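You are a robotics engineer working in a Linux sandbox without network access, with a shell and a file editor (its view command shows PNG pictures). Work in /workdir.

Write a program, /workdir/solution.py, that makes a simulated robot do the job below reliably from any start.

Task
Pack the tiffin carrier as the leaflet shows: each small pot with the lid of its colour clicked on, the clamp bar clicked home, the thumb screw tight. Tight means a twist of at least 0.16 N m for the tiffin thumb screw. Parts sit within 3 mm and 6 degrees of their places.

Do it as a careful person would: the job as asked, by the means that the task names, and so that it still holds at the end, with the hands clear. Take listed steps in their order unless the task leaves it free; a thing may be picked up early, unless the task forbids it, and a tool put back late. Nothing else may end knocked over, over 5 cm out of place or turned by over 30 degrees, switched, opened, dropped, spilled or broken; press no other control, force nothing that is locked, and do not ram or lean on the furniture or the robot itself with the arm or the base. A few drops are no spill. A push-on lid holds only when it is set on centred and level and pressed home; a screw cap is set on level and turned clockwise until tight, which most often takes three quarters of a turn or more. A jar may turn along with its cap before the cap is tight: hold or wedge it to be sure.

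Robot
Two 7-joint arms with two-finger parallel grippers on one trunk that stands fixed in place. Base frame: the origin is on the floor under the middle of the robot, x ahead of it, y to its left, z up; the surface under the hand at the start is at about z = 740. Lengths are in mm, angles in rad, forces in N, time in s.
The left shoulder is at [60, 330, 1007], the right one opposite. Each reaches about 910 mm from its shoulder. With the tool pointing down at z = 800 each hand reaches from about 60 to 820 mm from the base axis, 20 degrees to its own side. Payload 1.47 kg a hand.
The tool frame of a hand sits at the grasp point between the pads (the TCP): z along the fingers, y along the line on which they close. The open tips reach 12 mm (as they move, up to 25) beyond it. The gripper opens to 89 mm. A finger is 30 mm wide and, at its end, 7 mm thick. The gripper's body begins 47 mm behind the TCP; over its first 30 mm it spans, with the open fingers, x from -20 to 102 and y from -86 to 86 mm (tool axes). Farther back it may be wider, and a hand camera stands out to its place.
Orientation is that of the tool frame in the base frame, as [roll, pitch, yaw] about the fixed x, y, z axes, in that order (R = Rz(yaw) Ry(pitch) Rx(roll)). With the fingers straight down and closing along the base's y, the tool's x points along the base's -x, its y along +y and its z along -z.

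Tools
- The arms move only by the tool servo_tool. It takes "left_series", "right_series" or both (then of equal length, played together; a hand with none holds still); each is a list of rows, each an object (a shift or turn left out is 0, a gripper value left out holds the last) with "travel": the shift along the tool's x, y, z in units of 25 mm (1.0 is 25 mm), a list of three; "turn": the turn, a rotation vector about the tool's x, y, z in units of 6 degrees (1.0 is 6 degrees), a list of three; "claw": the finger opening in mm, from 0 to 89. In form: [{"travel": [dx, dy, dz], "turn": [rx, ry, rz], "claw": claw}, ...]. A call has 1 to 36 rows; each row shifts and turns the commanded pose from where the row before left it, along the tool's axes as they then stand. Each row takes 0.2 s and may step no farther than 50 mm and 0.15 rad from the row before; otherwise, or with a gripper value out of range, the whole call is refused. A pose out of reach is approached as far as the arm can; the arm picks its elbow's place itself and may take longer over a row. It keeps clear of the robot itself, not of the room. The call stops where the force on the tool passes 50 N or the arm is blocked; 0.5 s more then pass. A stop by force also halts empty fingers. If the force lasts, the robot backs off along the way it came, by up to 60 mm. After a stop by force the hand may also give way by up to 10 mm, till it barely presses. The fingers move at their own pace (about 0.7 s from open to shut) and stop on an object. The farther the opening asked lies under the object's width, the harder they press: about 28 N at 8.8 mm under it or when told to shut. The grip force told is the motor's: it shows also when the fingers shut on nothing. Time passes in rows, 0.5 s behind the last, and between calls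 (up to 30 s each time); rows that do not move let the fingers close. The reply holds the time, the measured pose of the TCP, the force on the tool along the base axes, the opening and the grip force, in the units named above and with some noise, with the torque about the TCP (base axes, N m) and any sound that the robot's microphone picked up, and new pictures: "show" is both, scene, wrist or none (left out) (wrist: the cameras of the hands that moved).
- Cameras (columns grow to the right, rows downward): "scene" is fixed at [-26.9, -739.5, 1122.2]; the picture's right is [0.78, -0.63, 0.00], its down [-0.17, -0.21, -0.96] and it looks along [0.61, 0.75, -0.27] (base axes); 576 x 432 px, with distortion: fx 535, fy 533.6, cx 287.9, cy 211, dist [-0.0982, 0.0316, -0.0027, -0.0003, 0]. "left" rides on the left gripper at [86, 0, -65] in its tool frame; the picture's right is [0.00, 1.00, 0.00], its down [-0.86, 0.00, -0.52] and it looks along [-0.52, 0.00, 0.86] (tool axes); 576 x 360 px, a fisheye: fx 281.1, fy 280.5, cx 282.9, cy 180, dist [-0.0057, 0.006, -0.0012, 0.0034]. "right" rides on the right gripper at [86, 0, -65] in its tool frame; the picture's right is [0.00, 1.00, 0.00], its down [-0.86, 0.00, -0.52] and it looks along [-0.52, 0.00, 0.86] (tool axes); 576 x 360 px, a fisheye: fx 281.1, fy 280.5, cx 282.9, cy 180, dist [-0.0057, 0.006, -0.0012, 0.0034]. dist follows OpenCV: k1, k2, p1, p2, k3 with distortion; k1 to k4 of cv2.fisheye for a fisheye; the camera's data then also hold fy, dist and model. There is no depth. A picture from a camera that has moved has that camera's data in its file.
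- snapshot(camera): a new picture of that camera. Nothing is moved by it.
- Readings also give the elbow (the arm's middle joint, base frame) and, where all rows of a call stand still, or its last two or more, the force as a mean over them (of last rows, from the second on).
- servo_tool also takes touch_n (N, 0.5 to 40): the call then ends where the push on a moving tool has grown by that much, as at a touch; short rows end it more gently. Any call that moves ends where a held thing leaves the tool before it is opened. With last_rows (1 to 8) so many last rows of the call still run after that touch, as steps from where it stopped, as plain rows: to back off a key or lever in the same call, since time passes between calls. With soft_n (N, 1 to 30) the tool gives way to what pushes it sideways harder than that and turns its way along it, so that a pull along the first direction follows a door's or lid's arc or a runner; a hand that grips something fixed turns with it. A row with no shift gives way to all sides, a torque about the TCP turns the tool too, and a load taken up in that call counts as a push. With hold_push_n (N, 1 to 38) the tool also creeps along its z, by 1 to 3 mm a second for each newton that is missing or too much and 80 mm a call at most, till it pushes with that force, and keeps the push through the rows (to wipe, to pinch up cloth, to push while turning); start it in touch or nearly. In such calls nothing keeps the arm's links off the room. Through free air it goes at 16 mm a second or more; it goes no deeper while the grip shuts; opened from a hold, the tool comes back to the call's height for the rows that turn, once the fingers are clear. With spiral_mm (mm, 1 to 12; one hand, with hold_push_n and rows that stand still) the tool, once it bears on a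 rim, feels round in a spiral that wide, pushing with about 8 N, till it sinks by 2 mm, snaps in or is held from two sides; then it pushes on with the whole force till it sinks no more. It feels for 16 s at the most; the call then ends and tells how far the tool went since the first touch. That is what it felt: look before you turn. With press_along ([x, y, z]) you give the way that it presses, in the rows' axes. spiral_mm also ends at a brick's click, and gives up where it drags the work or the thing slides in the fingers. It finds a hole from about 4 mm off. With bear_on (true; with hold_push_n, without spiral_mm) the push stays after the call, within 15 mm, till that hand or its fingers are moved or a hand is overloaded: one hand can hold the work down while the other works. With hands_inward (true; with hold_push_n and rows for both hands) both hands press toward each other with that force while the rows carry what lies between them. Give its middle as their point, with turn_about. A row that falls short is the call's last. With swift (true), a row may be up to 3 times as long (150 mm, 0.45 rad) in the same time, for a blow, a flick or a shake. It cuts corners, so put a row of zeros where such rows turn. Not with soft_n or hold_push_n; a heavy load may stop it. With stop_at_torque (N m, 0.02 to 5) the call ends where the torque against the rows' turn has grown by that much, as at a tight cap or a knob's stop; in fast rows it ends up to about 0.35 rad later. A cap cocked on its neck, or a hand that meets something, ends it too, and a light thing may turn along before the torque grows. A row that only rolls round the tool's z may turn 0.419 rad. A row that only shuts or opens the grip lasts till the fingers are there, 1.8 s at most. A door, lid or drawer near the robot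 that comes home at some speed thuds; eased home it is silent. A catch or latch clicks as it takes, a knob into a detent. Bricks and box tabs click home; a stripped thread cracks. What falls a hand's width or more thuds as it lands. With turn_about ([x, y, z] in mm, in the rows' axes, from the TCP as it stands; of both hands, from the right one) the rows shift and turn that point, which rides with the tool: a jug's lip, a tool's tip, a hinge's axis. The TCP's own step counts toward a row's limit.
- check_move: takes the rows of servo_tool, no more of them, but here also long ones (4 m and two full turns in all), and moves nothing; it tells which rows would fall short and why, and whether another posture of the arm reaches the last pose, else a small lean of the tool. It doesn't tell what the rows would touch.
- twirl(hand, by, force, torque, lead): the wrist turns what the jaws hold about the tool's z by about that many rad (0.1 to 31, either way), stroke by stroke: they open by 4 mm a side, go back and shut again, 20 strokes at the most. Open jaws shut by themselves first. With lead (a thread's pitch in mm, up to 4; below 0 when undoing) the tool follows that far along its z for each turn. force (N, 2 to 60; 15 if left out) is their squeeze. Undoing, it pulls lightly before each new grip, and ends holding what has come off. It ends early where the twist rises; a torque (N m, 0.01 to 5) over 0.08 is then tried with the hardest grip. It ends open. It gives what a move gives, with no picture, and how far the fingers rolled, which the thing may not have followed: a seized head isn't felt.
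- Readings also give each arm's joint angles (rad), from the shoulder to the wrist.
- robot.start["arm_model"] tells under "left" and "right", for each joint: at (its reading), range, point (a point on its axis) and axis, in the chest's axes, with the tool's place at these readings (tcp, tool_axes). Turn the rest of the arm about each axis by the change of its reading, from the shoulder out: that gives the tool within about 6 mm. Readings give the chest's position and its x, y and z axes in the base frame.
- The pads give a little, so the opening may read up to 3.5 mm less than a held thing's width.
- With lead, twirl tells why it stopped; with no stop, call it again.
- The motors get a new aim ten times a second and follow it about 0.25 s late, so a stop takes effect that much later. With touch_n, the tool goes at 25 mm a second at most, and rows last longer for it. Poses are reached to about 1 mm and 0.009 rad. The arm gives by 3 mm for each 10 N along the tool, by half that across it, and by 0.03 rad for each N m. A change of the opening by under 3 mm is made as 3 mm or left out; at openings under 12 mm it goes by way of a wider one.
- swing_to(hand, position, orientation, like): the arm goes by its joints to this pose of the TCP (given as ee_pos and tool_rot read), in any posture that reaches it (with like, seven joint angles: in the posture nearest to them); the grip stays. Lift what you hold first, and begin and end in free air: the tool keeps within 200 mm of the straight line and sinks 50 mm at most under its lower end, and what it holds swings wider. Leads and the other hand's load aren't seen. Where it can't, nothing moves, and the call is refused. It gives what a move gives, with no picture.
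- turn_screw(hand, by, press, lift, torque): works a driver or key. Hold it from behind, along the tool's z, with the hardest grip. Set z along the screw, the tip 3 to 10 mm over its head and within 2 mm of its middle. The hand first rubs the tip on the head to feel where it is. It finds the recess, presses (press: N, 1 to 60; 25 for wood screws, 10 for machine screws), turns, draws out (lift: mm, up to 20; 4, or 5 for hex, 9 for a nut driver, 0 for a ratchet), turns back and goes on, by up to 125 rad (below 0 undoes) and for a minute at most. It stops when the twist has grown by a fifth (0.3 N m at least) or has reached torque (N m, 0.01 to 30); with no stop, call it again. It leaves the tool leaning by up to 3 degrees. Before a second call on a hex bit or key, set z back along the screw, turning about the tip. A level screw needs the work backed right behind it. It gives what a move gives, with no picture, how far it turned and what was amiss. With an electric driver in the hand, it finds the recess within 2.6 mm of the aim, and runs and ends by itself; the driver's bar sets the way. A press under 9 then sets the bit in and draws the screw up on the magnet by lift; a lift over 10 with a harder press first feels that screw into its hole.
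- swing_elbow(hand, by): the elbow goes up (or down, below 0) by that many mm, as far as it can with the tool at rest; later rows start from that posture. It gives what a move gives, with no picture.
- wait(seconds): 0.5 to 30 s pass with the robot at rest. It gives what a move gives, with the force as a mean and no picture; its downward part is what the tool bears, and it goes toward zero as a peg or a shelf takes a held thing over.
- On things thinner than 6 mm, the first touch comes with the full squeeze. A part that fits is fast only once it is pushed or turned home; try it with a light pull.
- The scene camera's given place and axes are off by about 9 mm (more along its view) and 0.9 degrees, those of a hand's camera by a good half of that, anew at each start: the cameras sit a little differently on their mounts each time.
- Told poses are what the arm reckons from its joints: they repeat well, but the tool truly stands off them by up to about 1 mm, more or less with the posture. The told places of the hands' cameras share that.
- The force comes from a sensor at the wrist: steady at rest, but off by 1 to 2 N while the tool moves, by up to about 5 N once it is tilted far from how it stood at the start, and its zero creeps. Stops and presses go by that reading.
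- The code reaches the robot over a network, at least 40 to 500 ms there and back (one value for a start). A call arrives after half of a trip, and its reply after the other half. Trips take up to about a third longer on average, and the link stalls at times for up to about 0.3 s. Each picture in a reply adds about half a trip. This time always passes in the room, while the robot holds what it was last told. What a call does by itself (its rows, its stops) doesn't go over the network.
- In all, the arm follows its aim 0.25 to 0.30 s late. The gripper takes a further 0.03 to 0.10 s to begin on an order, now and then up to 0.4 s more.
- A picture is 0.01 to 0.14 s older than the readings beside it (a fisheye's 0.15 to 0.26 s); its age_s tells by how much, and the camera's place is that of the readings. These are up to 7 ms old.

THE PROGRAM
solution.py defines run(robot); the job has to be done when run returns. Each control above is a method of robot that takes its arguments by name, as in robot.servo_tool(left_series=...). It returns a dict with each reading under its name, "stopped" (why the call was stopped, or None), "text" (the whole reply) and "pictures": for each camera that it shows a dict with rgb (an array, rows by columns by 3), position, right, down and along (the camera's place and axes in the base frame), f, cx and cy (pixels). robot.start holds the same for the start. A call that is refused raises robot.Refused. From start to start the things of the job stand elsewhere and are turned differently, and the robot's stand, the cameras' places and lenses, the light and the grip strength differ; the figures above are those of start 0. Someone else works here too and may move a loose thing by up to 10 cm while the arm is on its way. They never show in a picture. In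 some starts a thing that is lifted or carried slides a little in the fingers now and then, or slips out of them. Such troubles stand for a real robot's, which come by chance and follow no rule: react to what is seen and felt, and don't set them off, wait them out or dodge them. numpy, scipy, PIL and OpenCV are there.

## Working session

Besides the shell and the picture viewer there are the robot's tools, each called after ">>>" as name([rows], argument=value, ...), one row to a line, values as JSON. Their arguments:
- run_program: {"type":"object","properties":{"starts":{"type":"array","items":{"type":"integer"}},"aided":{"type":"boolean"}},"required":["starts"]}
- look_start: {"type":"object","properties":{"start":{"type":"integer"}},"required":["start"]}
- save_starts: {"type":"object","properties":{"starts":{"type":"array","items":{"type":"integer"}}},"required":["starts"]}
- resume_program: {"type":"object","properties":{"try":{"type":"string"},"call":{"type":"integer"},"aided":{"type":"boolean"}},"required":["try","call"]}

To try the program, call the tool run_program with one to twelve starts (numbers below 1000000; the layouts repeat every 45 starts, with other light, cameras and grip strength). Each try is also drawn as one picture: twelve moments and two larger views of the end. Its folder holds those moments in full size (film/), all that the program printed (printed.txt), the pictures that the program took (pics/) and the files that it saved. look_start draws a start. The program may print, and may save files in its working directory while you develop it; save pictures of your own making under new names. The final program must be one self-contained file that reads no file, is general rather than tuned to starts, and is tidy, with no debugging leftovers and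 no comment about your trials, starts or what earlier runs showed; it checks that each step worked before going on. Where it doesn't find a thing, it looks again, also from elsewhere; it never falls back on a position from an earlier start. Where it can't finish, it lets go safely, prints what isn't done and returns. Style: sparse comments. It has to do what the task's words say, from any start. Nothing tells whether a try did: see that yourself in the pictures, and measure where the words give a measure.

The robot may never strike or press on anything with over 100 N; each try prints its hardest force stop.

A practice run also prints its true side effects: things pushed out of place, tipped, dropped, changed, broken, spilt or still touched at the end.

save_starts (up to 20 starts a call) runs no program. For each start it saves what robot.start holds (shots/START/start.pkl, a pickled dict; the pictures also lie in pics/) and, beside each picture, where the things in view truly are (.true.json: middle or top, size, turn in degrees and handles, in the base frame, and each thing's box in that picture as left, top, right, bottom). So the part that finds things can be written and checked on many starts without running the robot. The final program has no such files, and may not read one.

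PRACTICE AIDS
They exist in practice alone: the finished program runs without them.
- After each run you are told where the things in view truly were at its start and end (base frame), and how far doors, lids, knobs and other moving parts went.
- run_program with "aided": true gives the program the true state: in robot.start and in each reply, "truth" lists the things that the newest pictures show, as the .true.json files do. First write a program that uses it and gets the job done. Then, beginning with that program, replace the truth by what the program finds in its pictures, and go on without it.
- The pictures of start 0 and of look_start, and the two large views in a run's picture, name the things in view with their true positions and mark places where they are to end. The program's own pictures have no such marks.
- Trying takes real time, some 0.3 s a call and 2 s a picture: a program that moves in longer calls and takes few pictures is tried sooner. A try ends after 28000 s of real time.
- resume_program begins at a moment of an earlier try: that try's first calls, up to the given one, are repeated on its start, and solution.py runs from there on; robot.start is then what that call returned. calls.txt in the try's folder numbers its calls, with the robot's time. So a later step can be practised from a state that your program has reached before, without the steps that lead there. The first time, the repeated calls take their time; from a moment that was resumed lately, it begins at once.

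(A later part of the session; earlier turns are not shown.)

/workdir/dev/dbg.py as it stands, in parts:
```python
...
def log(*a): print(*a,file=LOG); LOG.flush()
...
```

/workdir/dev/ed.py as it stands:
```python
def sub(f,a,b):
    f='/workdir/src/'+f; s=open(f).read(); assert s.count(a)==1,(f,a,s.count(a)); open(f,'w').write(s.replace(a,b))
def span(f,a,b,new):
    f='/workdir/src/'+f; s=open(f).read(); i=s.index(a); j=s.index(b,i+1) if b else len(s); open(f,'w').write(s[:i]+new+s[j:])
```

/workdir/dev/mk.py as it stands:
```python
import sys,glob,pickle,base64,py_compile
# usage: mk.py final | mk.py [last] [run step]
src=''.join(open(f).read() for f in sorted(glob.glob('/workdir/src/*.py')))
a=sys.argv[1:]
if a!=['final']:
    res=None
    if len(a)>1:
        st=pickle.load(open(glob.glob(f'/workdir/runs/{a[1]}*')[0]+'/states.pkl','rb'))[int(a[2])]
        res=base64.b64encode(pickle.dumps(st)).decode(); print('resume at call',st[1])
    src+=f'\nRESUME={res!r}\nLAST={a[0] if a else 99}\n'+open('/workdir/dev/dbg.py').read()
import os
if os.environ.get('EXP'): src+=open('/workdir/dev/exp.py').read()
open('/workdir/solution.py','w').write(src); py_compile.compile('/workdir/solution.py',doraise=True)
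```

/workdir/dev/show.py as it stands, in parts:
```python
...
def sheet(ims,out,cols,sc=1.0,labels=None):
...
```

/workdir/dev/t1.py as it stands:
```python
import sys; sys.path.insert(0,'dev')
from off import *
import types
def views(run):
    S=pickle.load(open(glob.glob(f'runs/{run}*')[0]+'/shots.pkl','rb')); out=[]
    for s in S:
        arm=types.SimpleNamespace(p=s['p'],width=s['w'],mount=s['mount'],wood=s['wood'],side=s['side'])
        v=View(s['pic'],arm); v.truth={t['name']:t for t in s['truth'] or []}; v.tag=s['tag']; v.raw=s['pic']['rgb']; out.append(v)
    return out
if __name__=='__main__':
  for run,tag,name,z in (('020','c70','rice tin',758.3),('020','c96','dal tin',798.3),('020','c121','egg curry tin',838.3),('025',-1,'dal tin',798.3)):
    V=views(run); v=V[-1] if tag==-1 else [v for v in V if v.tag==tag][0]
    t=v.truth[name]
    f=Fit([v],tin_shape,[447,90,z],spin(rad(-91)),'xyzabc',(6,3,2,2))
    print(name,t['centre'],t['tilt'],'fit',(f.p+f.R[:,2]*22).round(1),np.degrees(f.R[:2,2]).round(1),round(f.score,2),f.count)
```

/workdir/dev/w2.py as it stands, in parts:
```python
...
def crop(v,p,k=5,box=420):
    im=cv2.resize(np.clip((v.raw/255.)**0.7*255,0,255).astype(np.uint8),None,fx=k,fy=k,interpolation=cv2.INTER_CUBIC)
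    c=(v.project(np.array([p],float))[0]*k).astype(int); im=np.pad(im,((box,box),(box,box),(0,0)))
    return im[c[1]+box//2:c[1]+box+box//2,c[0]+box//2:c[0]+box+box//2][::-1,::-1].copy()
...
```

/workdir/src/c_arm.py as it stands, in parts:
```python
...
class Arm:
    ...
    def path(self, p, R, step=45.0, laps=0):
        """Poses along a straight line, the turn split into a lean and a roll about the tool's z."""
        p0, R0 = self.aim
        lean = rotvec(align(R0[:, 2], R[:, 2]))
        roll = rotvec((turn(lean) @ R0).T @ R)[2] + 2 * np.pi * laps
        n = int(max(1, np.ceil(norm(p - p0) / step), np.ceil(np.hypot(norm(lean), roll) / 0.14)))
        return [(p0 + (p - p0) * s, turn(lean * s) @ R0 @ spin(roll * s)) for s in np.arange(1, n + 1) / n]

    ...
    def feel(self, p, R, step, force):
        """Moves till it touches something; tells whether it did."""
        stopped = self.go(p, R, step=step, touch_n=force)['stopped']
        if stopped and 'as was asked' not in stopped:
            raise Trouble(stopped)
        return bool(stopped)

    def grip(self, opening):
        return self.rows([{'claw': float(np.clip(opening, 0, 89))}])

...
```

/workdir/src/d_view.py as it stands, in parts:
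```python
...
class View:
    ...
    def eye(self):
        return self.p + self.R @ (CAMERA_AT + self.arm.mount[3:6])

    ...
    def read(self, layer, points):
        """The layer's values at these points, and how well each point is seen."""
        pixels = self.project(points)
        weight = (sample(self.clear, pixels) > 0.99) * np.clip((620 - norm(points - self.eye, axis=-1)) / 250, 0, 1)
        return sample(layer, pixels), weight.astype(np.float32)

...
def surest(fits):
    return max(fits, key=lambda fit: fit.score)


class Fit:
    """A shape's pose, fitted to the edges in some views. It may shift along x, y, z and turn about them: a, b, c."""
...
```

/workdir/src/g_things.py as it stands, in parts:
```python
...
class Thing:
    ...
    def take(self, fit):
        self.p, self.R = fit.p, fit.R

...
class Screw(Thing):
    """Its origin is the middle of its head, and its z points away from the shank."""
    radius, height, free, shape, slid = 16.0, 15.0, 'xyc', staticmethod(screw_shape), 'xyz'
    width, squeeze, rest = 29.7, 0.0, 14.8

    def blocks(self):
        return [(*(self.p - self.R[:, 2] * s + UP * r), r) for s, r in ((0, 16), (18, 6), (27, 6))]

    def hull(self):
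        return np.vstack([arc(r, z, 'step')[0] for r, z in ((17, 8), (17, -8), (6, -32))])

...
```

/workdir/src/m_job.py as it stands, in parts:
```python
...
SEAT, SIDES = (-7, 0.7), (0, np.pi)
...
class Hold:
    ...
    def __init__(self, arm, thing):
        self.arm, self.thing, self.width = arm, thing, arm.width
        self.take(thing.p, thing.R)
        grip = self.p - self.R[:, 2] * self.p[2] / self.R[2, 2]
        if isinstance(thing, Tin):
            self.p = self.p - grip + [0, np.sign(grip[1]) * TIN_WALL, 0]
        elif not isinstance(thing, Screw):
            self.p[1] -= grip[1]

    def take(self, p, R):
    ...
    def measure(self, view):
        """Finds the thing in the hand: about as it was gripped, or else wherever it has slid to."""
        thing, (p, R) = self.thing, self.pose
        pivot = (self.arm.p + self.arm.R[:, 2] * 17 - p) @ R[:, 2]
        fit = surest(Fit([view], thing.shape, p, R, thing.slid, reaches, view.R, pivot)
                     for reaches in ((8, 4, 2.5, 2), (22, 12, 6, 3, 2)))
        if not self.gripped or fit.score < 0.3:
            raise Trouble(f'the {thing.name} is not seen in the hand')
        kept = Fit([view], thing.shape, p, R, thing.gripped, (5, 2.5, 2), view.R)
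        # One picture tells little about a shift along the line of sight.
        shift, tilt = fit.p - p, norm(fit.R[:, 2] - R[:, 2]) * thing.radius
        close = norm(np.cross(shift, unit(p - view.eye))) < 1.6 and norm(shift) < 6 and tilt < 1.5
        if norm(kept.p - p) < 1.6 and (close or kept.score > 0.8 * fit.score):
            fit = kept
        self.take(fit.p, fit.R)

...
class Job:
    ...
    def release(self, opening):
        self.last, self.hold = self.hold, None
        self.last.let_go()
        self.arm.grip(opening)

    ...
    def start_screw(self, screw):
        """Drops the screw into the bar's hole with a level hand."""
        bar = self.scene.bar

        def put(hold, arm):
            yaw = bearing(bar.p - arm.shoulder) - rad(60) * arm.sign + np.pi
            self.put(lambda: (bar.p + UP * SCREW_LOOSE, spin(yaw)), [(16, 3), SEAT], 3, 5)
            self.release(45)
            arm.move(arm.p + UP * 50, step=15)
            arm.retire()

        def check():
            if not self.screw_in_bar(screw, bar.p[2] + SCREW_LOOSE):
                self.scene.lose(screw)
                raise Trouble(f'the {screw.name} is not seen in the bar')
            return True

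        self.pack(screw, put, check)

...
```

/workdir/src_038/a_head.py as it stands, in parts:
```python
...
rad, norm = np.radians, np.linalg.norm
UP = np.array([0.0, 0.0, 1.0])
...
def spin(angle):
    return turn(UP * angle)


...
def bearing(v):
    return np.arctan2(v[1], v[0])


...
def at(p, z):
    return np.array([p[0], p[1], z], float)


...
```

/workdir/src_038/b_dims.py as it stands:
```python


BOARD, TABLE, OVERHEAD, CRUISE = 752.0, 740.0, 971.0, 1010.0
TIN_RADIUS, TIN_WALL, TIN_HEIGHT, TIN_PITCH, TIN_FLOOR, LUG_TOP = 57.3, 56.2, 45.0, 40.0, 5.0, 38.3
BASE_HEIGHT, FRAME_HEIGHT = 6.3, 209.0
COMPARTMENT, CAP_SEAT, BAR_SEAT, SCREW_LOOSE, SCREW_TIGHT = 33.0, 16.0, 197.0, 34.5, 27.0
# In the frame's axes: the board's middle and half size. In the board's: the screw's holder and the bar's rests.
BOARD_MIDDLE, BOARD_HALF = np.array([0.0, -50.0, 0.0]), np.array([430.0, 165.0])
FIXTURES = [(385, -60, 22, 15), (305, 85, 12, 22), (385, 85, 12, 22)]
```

```bash
cd /workdir; cat dev/w2.py | head -60; grep -h "hold thumb" -B3 runs/03[2-9]*/log.txt | cut -c1-170 | grep -v "^--" | awk '{print}' | tail -120
```

```text
import sys; sys.path.insert(0,'dev')
from u5 import *
def crop(v,p,k=5,box=420):
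    im=cv2.resize(np.clip((v.raw/255.)**0.7*255,0,255).astype(np.uint8),None,fx=k,fy=k,interpolation=cv2.INTER_CUBIC)
    c=(v.project(np.array([p],float))[0]*k).astype(int); im=np.pad(im,((box,box),(box,box),(0,0)))
    return im[c[1]+box//2:c[1]+box+box//2,c[0]+box//2:c[0]+box+box//2][::-1,::-1].copy()
if __name__=='__main__':
    ims=[]
    V={v.tag:v for v in views('036_start16')}
    for t in ('c391','c393'): ims.append(crop(V[t],[370,-232,767],6))
    for run in ('036_start18','036_start17','034_start12'):
        V=views(run); c=[v for v in V if 'tiffin thumb screw' in v.truth and v.p[2]<830 and norm(v.p[:2]-v.truth['tiffin thumb screw']['centre'][:2])<30]
        ims.append(crop(c[0],c[0].truth['tiffin thumb screw']['centre'],4))
    V={v.tag:v for v in views('036_start18')}; v=V['c439']; ims.append(crop(v,v.truth['tiffin thumb screw']['centre'],3))
    V={v.tag:v for v in views('036_start19')}
    for t in ('c353','c364'): ims.append(crop(V[t],[451,110,915],2))
    sheet(ims,'dev/a.png',4,0.9)
      fit xyz 8 sc 0.82 n 122 dp [-0.8 -0.1  0.9] dr [0. 0. 0.]
      fit xyz 22 sc 0.82 n 122 dp [-0.8 -0.1  0.9] dr [0. 0. 0.]
      fit xy 5 sc 0.77 n 119 dp [ 0.  -0.1  0. ] dr [0. 0. 0.]
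    hold thumb screw [-6.1  0.  19. ] ax [55.4  0. ] [ 447.8   89.1 1055.7] err [-0.3  0.1  0.7] dyaw 0.0 tilt 0/0
      fit xyz 8 sc 0.83 n 121 dp [-0.8  0.   0.7] dr [0. 0. 0.]
      fit xyz 22 sc 0.83 n 121 dp [-0.8  0.   0.8] dr [0. 0. 0.]
      fit xy 5 sc 0.77 n 119 dp [-0.1  0.   0. ] dr [0. 0. 0.]
    hold thumb screw [-6.1  0.1 19. ] ax [55.4  0. ] [ 447.2   89.6 1056. ] err [ 0.3 -0.3  0. ] dyaw 0.0 tilt 0/1
      fit xyz 8 sc 0.87 n 123 dp [-0.5  0.   0.5] dr [0. 0. 0.]
      fit xyz 22 sc 0.87 n 123 dp [-0.6  0.   0.6] dr [0. 0. 0.]
      fit xy 5 sc 0.83 n 119 dp [0. 0. 0.] dr [0. 0. 0.]
    hold thumb screw [-6.1  0.1 19. ] ax [55.4  0. ] [ 448.2   89.5 1055.2] err [ 0.2 -0.4  0.2] dyaw 0.0 tilt 0/1
      fit xyz 8 sc 0.80 n 122 dp [-0.8 -0.   0.7] dr [0. 0. 0.]
      fit xyz 22 sc 0.79 n 121 dp [-0.7 -0.   0.7] dr [0. 0. 0.]
      fit xy 5 sc 0.72 n 119 dp [-0. -0. -0.] dr [0. 0. 0.]
    hold thumb screw [-6.2  0.1 19. ] ax [55.4  0. ] [ 447.1   89.4 1055.2] err [ 0.1 -0.5  0.2] dyaw 0.0 tilt 0/1
      fit xyz 8 sc 0.89 n 122 dp [-0.6 -0.   0.7] dr [0. 0. 0.]
      fit xyz 22 sc 0.88 n 122 dp [-0.6 -0.   0.7] dr [0. 0. 0.]
      fit xy 5 sc 0.85 n 121 dp [ 0.1 -0.  -0. ] dr [0. 0. 0.]
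    hold thumb screw [-6.1  0.1 19. ] ax [55.4  0. ] [ 448.4   90.1 1055.6] err [0.4 0.1 0.6] dyaw 0.0 tilt 0/0
      fit xyz 8 sc 0.82 n 122 dp [-0.6  0.   0.6] dr [0. 0. 0.]
      fit xyz 22 sc 0.82 n 123 dp [-0.6  0.   0.6] dr [0. 0. 0.]
      fit xy 5 sc 0.79 n 121 dp [-0.  0.  0.] dr [0. 0. 0.]
    hold thumb screw [-6.1  0.1 19. ] ax [55.4  0. ] [ 447.6   90.3 1055.2] err [-0.4  0.3  0.2] dyaw 0.0 tilt 0/0
      fit xyz 8 sc 0.79 n 121 dp [-1.  -0.1  0.9] dr [0. 0. 0.]
      fit xyz 22 sc 0.81 n 119 dp [-0.8 -0.1  0.8] dr [0. 0. 0.]
      fit xy 5 sc 0.76 n 119 dp [-0.1 -0.   0. ] dr [0. 0. 0.]
    hold thumb screw [-6.2  0.  19. ] ax [55.4  0. ] [ 447.    89.8 1055.7] err [ 0.  -0.1  0.7] dyaw 0.0 tilt 0/0
      fit xyz 8 sc 0.82 n 121 dp [-0.4 -0.   0.4] dr [0. 0. 0.]
      fit xyz 22 sc 0.80 n 122 dp [-0.5 -0.   0.5] dr [0. 0. 0.]
      fit xy 5 sc 0.80 n 121 dp [ 0. -0.  0.] dr [0. 0. 0.]
    hold thumb screw [-6.1  0.  19. ] ax [55.4  0. ] [ 448.1   90.  1055.5] err [0.1 0.  0.5] dyaw 0.0 tilt 0/0
      fit xyz 8 sc 0.81 n 119 dp [-0.4 -0.   0.4] dr [0. 0. 0.]
      fit xyz 22 sc 0.82 n 119 dp [-0.5 -0.   0.4] dr [0. 0. 0.]
      fit xy 5 sc 0.83 n 119 dp [-0.  0. -0.] dr [0. 0. 0.]
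    hold thumb screw [-6.2  0.  19. ] ax [55.4  0. ] [ 447.7   90.4 1055.7] err [-0.2  0.4  0.7] dyaw 0.0 tilt 0/0
      fit xyz 8 sc 0.86 n 77 dp [ 0.5  0.8 -0.4] dr [0. 0. 0.]
      fit xyz 22 sc 0.87 n 77 dp [ 0.5  0.8 -0.5] dr [0. 0. 0.]
      fit xy 5 sc 0.84 n 77 dp [0.  0.8 0. ] dr [0. 0. 0.]
    hold thumb screw [-7.5  0.2 19. ] ax [57.3  0.2] [ 446.5   89.9 1019.2] err [-0.5 -0.1  0.2] dyaw 0.0 tilt 0/0
      fit xyz 8 sc 0.88 n 167 dp [-0.8  0.1  1.1] dr [0. 0. 0.]
      fit xyz 22 sc 0.88 n 167 dp [-0.8  0.1  1.1] dr [0. 0. 0.]
      fit xy 5 sc 0.81 n 167 dp [ 0.3  0.  -0. ] dr [0. 0. 0.]
    hold thumb screw [-7.1  0.  18. ] ax [49.7 -0.2] [ 500.3   40.2 1100.9] err [ 0.3  0.2 -0.1] dyaw 0.0 tilt 0/0
      fit xyz 8 sc 0.87 n 167 dp [-1.   0.   1.1] dr [0. 0. 0.]
      fit xyz 22 sc 0.87 n 167 dp [-1.   0.   1.1] dr [0. 0. 0.]
      fit xy 5 sc 0.81 n 167 dp [ 0. -0.  0.] dr [0. 0. 0.]
    hold thumb screw [-7.  0. 18.] ax [49.7 -0.2] [ 500.4   40.5 1101.6] err [-0.6 -0.6  0.6] dyaw 0.0 tilt 0/0
      fit xyz 8 sc 0.89 n 167 dp [-1.2  0.   1.2] dr [0. 0. 0.]
      fit xyz 22 sc 0.89 n 167 dp [-1.2  0.   1.2] dr [0. 0. 0.]
      fit xy 5 sc 0.82 n 167 dp [ 0. -0. -0.] dr [0. 0. 0.]
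    hold thumb screw [-7. -0. 18.] ax [49.7 -0.2] [ 500.3   40.4 1101. ] err [-0.7 -0.6 -0. ] dyaw 0.0 tilt 0/0
      fit xyz 8 sc 0.89 n 167 dp [-1.2  0.1  1.2] dr [0. 0. 0.]
      fit xyz 22 sc 0.89 n 167 dp [-1.2  0.   1.1] dr [0. 0. 0.]
      fit xy 5 sc 0.84 n 167 dp [-0.1 -0.   0. ] dr [0. 0. 0.]
    hold thumb screw [-7.1 -0.  18. ] ax [49.7 -0.2] [ 500.5   40.1 1100.9] err [ 0.5  0.  -0.1] dyaw 0.0 tilt 0/0
      fit xyz 8 sc 0.87 n 167 dp [-1.1  0.   1.1] dr [0. 0. 0.]
      fit xyz 22 sc 0.87 n 167 dp [-1.1  0.   1.1] dr [0. 0. 0.]
      fit xy 5 sc 0.82 n 167 dp [ 0. -0. -0.] dr [0. 0. 0.]
    hold thumb screw [-7.  -0.1 18. ] ax [49.7 -0.2] [ 500.1   40.9 1101.3] err [ 0.1 -0.   0.3] dyaw 0.0 tilt 0/0
      fit xyz 8 sc 0.87 n 167 dp [-1.2  0.1  1.2] dr [0. 0. 0.]
      fit xyz 22 sc 0.87 n 167 dp [-1.2  0.   1.2] dr [0. 0. 0.]
      fit xy 5 sc 0.83 n 167 dp [-0. -0. -0.] dr [0. 0. 0.]
    hold thumb screw [-7.  -0.1 18. ] ax [49.7 -0.2] [ 500.2   41.3 1101.9] err [ 0.2 -0.6 -0.1] dyaw 0.0 tilt 0/0
      fit xyz 8 sc 0.86 n 167 dp [-1.3  0.   1.3] dr [0. 0. 0.]
      fit xyz 22 sc 0.86 n 167 dp [-1.2  0.   1.3] dr [0. 0. 0.]
      fit xy 5 sc 0.82 n 167 dp [ 0. -0. -0.] dr [0. 0. 0.]
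    hold thumb screw [-7.  -0.1 18. ] ax [49.7 -0.2] [ 500.6   40.4 1101.4] err [-0.4 -0.6  0.4] dyaw 0.0 tilt 0/0
      fit xyz 8 sc 0.86 n 167 dp [-1.3  0.   1.3] dr [0. 0. 0.]
      fit xyz 22 sc 0.85 n 167 dp [-1.3  0.   1.2] dr [0. 0. 0.]
      fit xy 5 sc 0.81 n 167 dp [-0.1 -0.  -0. ] dr [0. 0. 0.]
    hold thumb screw [-7.1 -0.1 18. ] ax [49.7 -0.2] [ 500.2   40.2 1101.1] err [0.1 0.3 0.1] dyaw 0.0 tilt 1/1
      fit xyz 8 sc 0.86 n 167 dp [-1.3  0.1  1.3] dr [0. 0. 0.]
      fit xyz 22 sc 0.86 n 167 dp [-1.2  0.1  1.3] dr [0. 0. 0.]
      fit xy 5 sc 0.82 n 167 dp [0. 0. 0.] dr [0. 0. 0.]
    hold thumb screw [-7.  -0.1 18. ] ax [49.7 -0.2] [ 500.2   40.3 1101.6] err [ 0.3 -0.6  0.6] dyaw 0.0 tilt 0/0
      fit xyz 8 sc 0.86 n 167 dp [-1.3  0.1  1.3] dr [0. 0. 0.]
      fit xyz 22 sc 0.86 n 167 dp [-1.3  0.1  1.3] dr [0. 0. 0.]
      fit xy 5 sc 0.81 n 167 dp [-0. -0. -0.] dr [0. 0. 0.]
    hold thumb screw [-7.1 -0.1 18. ] ax [49.7 -0.2] [ 500.3   40.8 1101.1] err [ 0.4 -0.1  0.1] dyaw 0.0 tilt 0/0
      fit xyz 8 sc 0.87 n 167 dp [-1.3  0.1  1.3] dr [0. 0. 0.]
      fit xyz 22 sc 0.86 n 167 dp [-1.2  0.1  1.2] dr [0. 0. 0.]
      fit xy 5 sc 0.82 n 167 dp [-0. -0. -0.] dr [0. 0. 0.]
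    hold thumb screw [-7.1 -0.1 18. ] ax [49.7 -0.2] [ 501.1   40.5 1101.4] err [ 0.1 -0.4  0.4] dyaw 0.0 tilt 0/0
      fit xyz 8 sc 0.87 n 167 dp [-1.3  0.1  1.3] dr [0. 0. 0.]
      fit xyz 22 sc 0.87 n 167 dp [-1.2  0.1  1.3] dr [0. 0. 0.]
      fit xy 5 sc 0.83 n 167 dp [ 0. -0. -0.] dr [0. 0. 0.]
    hold thumb screw [-7.  -0.1 18. ] ax [49.7 -0.2] [ 500.8   40.  1101.1] err [-0.3  0.   0.1] dyaw 0.0 tilt 0/1
      fit xyz 8 sc 0.85 n 73 dp [-0.6 -0.7  1. ] dr [0. 0. 0.]
      fit xyz 22 sc 0.85 n 73 dp [-0.6 -0.7  1. ] dr [0. 0. 0.]
      fit xy 5 sc 0.87 n 73 dp [ 0.5 -0.6 -0. ] dr [0. 0. 0.]
    hold thumb screw [-6.5 -0.2 18.9] ax [57.3  0.1] [ 501.    40.2 1020.1] err [0.1 0.2 1.1] dyaw 0.0 tilt 0/1
      fit xyz 8 sc 0.86 n 74 dp [-0.3 -0.4  0.4] dr [0. 0. 0.]
      fit xyz 22 sc 0.86 n 74 dp [-0.3 -0.4  0.4] dr [0. 0. 0.]
      fit xy 5 sc 0.94 n 74 dp [ 0.1 -0.4  0. ] dr [0. 0. 0.]
    hold thumb screw [-6.5  0.2 19.1] ax [57.3  0. ] [ 447.3   38.6 1019.8] err [-0.7  0.6  1.8] dyaw 0.0 tilt 0/0
      fit xyz 8 sc 0.89 n 74 dp [-0.4  0.4  0.8] dr [0. 0. 0.]
      fit xyz 22 sc 0.91 n 74 dp [-0.4  0.5  0.7] dr [0. 0. 0.]
      fit xy 5 sc 0.94 n 74 dp [ 0.4  0.4 -0. ] dr [0. 0. 0.]
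    hold thumb screw [-6.7 -0.1 18.4] ax [57.3 -0.1] [ 448.9  140.  1020.4] err [-0.1  0.   0.4] dyaw 0.0 tilt 0/0
      fit xyz 8 sc 0.85 n 74 dp [ 0.4 -0.5  0.3] dr [0. 0. 0.]
      fit xyz 22 sc 0.85 n 74 dp [ 0.3 -0.5  0.3] dr [0. 0. 0.]
      fit xy 5 sc 0.89 n 74 dp [ 0.7 -0.5 -0. ] dr [0. 0. 0.]
    hold thumb screw [-6.5  0.  19.2] ax [57.3 -0. ] [ 548.    89.  1020.3] err [-0.  -0.   0.3] dyaw 0.0 tilt 0/0
      fit xyz 8 sc 0.62 n 53 dp [-9.3 -1.9  9.9] dr [0. 0. 0.]
      fit xyz 22 sc 0.61 n 53 dp [-9.1 -2.   9.7] dr [0. 0. 0.]
      fit xy 5 sc 0.70 n 46 dp [-1.1 -1.3 -0. ] dr [0. 0. 0.]
    hold thumb screw [-15.6  -0.4  30.3] ax [52.4 -0.3] [445.9  -4.8 990.3] err [ -2.1   5.2 -10.7] dyaw 0.0 tilt 0/1
      fit xyz 8 sc 0.91 n 72 dp [-0.2 -0.5  0.3] dr [0. 0. 0.]
      fit xyz 22 sc 0.91 n 72 dp [-0.1 -0.6  0.3] dr [0. 0. 0.]
      fit xy 5 sc 0.94 n 71 dp [ 0.2 -0.5  0. ] dr [0. 0. 0.]
    hold thumb screw [-7.3 -0.1 18.7] ax [57.3  0.2] [ 498.9   -9.8 1019.1] err [-0.1  0.2  1.1] dyaw 0.0 tilt 0/0
      fit xyz 8 sc 0.90 n 72 dp [-0.  -0.   0.4] dr [0. 0. 0.]
      fit xyz 22 sc 0.90 n 72 dp [-0.  -0.   0.4] dr [0. 0. 0.]
      fit xy 5 sc 0.90 n 72 dp [ 0.5 -0.1  0. ] dr [0. 0. 0.]
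    hold thumb screw [-5.8 -0.2 18.3] ax [57.3 -0. ] [ 448.9  139.8 1021.1] err [-0.1 -0.2  1.1] dyaw 0.0 tilt 0/0
      fit xyz 8 sc 0.84 n 66 dp [-0.2  0.3  0.4] dr [0. 0. 0.]
      fit xyz 22 sc 0.85 n 66 dp [-0.1  0.3  0.3] dr [0. 0. 0.]
      fit xy 5 sc 0.88 n 66 dp [0.3 0.4 0. ] dr [0. 0. 0.]
    hold thumb screw [-7.  -0.3 18.8] ax [57.3 -0.3] [ 449.3   90.4 1020.7] err [0.4 0.4 0.7] dyaw 0.0 tilt 0/0
```

```bash
cd /workdir; cat dev/u5.py | head -50; cat > /tmp/v.py <<'EOF'
import sys; sys.path.insert(0,'dev')
from w2 import *
import re,glob
ims=[]
for run in ('039_start59','039_start60','039_start64','036_start18','036_start17','034_start12'):
    L=open(glob.glob('runs/'+run)[0]+'/log.txt').read().split('\n')
    k=[i for i,l in enumerate(L) if 'hold thumb' in l][0]
    c=[re.match(r'  (c\d+)',l).group(1) for l in L[:k] if re.match(r'  c\d+',l)][-1]
    v={v.tag:v for v in views(run)}[c]
    ims.append(crop(v,v.p+v.R@[-7,0,22],3,520)); print(run,c,L[k])
sheet(ims,'dev/a.png',3,1.0)
EOF
python3 /tmp/v.py
```

```text
import sys,re; sys.path.insert(0,'dev')
from t1 import *
def holds(runs,names):
    """view, name, prior in-hand position, log line"""
    out=[]
    for run in runs:
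        V=views(run); last=None; dp=None; seen=set()
        for l in open(glob.glob(f'runs/{run}*')[0]+'/log.txt'):
            if l.startswith('  shot'): last=int(l.split()[1]); F=[]
            m=re.match(r'      fit (\w+) (\d+) .*dp \[(.*?)\]',l)
            if m: F.append(np.array(m[3].split(),float))
            m=re.match(r'    hold (.*?) \[(.*?)\]',l)
            if m and m[1] in names and m[1] not in seen:
                seen.add(m[1]); out.append((V[last],m[1],np.array(m[2].split(),float),F,run))
    return out
def marked(v,f,k=4,box=440):
    im=cv2.resize(np.clip((v.raw/255.)**0.6*255,0,255).astype(np.uint8),None,fx=k,fy=k,interpolation=cv2.INTER_CUBIC)
    _,pts,found,nrm,w=f.marks[0]; uv=v.project(f.p+pts@f.R.T)
    for u,g,ww in zip(uv,found,w):
        cv2.circle(im,tuple(((u+.5)*k-.5).round().astype(int).tolist()),1,(0,255,255),-1)
        cv2.circle(im,tuple(((g+.5)*k-.5).round().astype(int).tolist()),1,(255,int(255*(1-ww)),int(255*(1-ww))),-1)
    c=((uv.min(0)+uv.max(0))/2*k).astype(int); im=np.pad(im,((box,box),(box,box),(0,0)))
    return im[c[1]+box//2:c[1]+box+box//2,c[0]+box//2:c[0]+box+box//2][::-1,::-1].copy()
RUNS29=['026_start0','026_start1']+['029_start%d'%s for s in (3,4,6,7,8)]
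if __name__=='__main__':
    ims=[]
    for v,name,h,F,run in holds(RUNS29,('chutney pot',))[1:]:
        p=v.p+v.R@[6,0,39.0]
        f=Fit([v],pot_shape,p,align(UP,-v.R[:,2]),'y',(5,3),v.R); ims.append(marked(v,f)); print(run,round(f.score,2))
    sheet(ims[:6],'dev/a.png',3,1.0)
039_start59 c398     hold thumb screw [-15.6  -0.4  30.3] ax [52.4 -0.3] [445.9  -4.8 990.3] err [ -2.1   5.2 -10.7] dyaw 0.0 tilt 0/1
039_start60 c454     hold thumb screw [-7.3 -0.1 18.7] ax [57.3  0.2] [ 498.9   -9.8 1019.1] err [-0.1  0.2  1.1] dyaw 0.0 tilt 0/0
039_start64 c455     hold thumb screw [-7.  -0.3 18.8] ax [57.3 -0.3] [ 449.3   90.4 1020.7] err [0.4 0.4 0.7] dyaw 0.0 tilt 0/0
036_start18 c435     hold thumb screw [-7.1  0.  18. ] ax [49.7 -0.2] [ 500.3   40.2 1100.9] err [ 0.3  0.2 -0.1] dyaw 0.0 tilt 0/0
036_start17 c444     hold thumb screw [-6.1  0.1 19. ] ax [55.4  0. ] [ 447.8   89.7 1055.7] err [-0.2 -0.3  0.7] dyaw 0.0 tilt 0/0
034_start12 c416     hold thumb screw [-6.9 -0.1 19.6] ax [57.3  0.2] [ 449.7   39.2 1020.3] err [-0.3 -0.8  0.3] dyaw 0.0 tilt 0/0
```

View /workdir/dev/a.png

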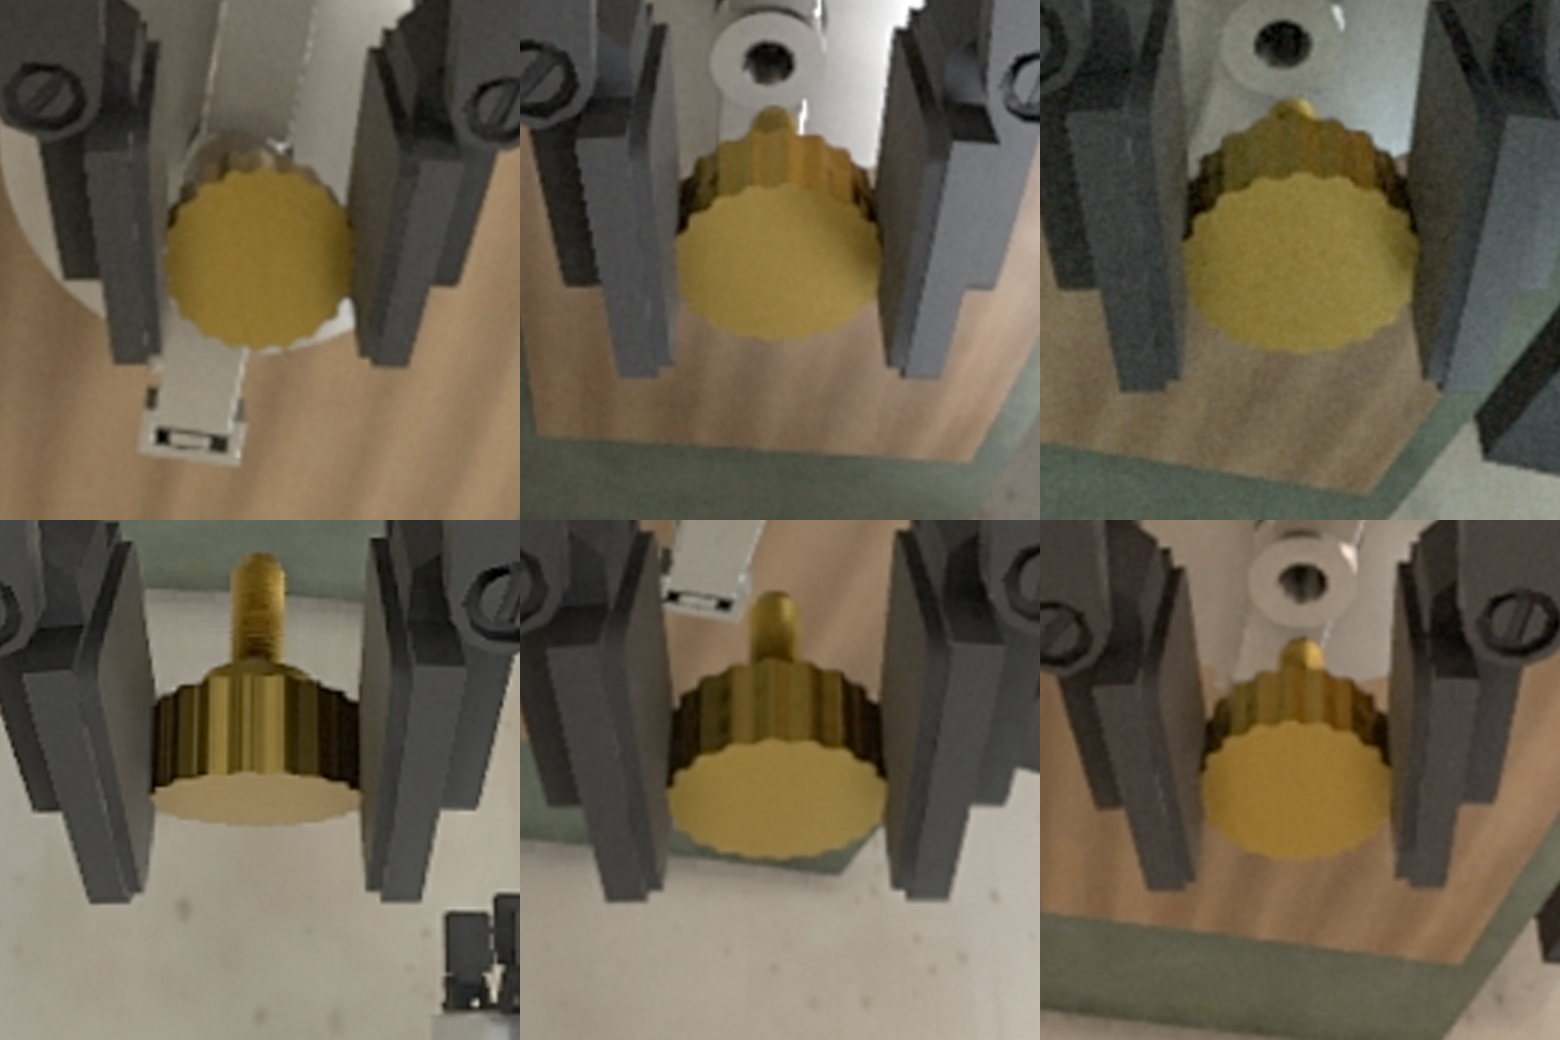

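```bash
cd /workdir; cat > /tmp/e.py <<'EOF'
import sys; sys.path.insert(0,'dev')
from ed import *
span('b_dims.py',"COMPARTMENT, CAP_SEAT","# In the frame","""COMPARTMENT, CAP_SEAT, BAR_SEAT = 33.0, 16.0, 197.0
SCREW_ON_BAR, SCREW_LOOSE, SCREW_TIGHT = 42.5, 34.5, 27.0
""")
sub('m_job.py',"""        elif not isinstance(thing, Screw):
            self.p[1] -= grip[1]
""","""        else:
            self.p[1] -= self.p[1] if isinstance(thing, Screw) else grip[1]
""")
sub('m_job.py',"""        fit = surest(Fit([view], thing.shape, p, R, thing.slid, reaches, view.R, pivot)
""","""        axes = np.eye(3) if isinstance(thing, Screw) else view.R
        fit = surest(Fit([view], thing.shape, p, R, thing.slid, reaches, axes, pivot)
""")
sub('m_job.py',"thing.gripped, (5, 2.5, 2), view.R)","thing.gripped, (5, 2.5, 2), axes)")
sub('g_things.py',"staticmethod(screw_shape), 'xyz'","staticmethod(screw_shape), 'xy'")
span('m_job.py','''        """Drops the screw into''','''            self.release(45)''','''        """With a level hand: first the tip on the bar beside the hole, which tells its height, then into the hole."""
        bar = self.scene.bar

        def put(hold, arm):
            R = spin(bearing(bar.p - arm.shoulder) - rad(60) * arm.sign + np.pi)
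            beside = 28 * bar.R[:, 0] * np.sign(bar.R[1, 0]) * arm.sign + UP * SCREW_ON_BAR
            self.put(lambda: (bar.p + beside, R), [(14, 3), SEAT], 3, 14)
            arm.feel(arm.p - UP * 14, arm.R, 0.7, 3)
            p, axes = hold.pose
            hold.take(at(p, bar.p[2] + SCREW_ON_BAR), axes)
            self.put(lambda: (bar.p + UP * SCREW_LOOSE, R), [(16, 3), SEAT], 3, 3.5)
''')
EOF
python3 /tmp/e.py; python3 dev/mk.py 99 039_start59 15
```

```text
resume at call 379
```

>>> resume_program(try="039_start59", call=379, aided=true)

```text
start 59: the program ran to its end; ended at 1009 s after 97 calls; force stops 0; side effects: none; picture: runs/040_start59/film.png
truly, at the start (base frame, mm): rice tin middle [485.0, 165.0, 774.0], turned -90.0 degrees; dal tin middle [492.0, 397.0, 774.0], turned 139.0 degrees; egg curry tin middle [301.0, 429.0, 773.0], turned 10.0 degrees; divided tin middle [274.0, 146.0, 774.0], turned 91.0 degrees; chutney pot middle [369.0, -361.0, 764.0], turned -144.0 degrees; laddoo middle [302.0, -202.0, 768.0], turned -29.0 degrees; pickle pot middle [308.0, 20.0, 764.0], turned -36.0 degrees; laddoo middle [240.0, -307.0, 768.0], turned 110.0 degrees; tiffin lid middle [479.0, -207.0, 765.0], turned 94.0 degrees; chutney pot lid middle [246.0, -77.0, 758.0], turned -13.0 degrees; pickle pot lid middle [404.0, -426.0, 758.0], turned 174.0 degrees; tiffin clamp bar middle [485.0, -355.0, 770.0], turned -90.0 degrees; tiffin thumb screw middle [215.0, -187.0, 751.0], turned 157.0 degrees; tiffin frame middle [450.0, -10.0, 856.0], turned -90.0 degrees; tiffin parts board middle [400.0, -10.0, 757.0], turned -90.0 degrees; tiffin leaflet middle [787.0, 13.0, 873.0], turned -91.0 degrees
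truly, at the end (base frame, mm): rice tin middle [449.0, -11.0, 780.0], turned -90.0 degrees; dal tin middle [449.0, -11.0, 820.0], turned 90.0 degrees; egg curry tin middle [449.0, -11.0, 860.0], turned -90.0 degrees; divided tin middle [449.0, -12.0, 900.0], turned 90.0 degrees; chutney pot middle [482.0, -12.0, 895.0], turned 176.0 degrees; laddoo middle [449.0, 22.0, 899.0], turned 42.0 degrees; pickle pot middle [416.0, -12.0, 895.0], turned -77.0 degrees; tiffin lid middle [449.0, -12.0, 931.0], turned 113.0 degrees; chutney pot lid middle [482.0, -12.0, 904.0], turned -64.0 degrees; pickle pot lid middle [416.0, -12.0, 904.0], turned -176.0 degrees; tiffin clamp bar middle [449.0, -10.0, 957.0], turned 90.0 degrees; tiffin thumb screw middle [449.0, -10.0, 964.0], turned -34.0 degrees
  !! set_aside
steps done 17 calls 476 shots 15 548s
```

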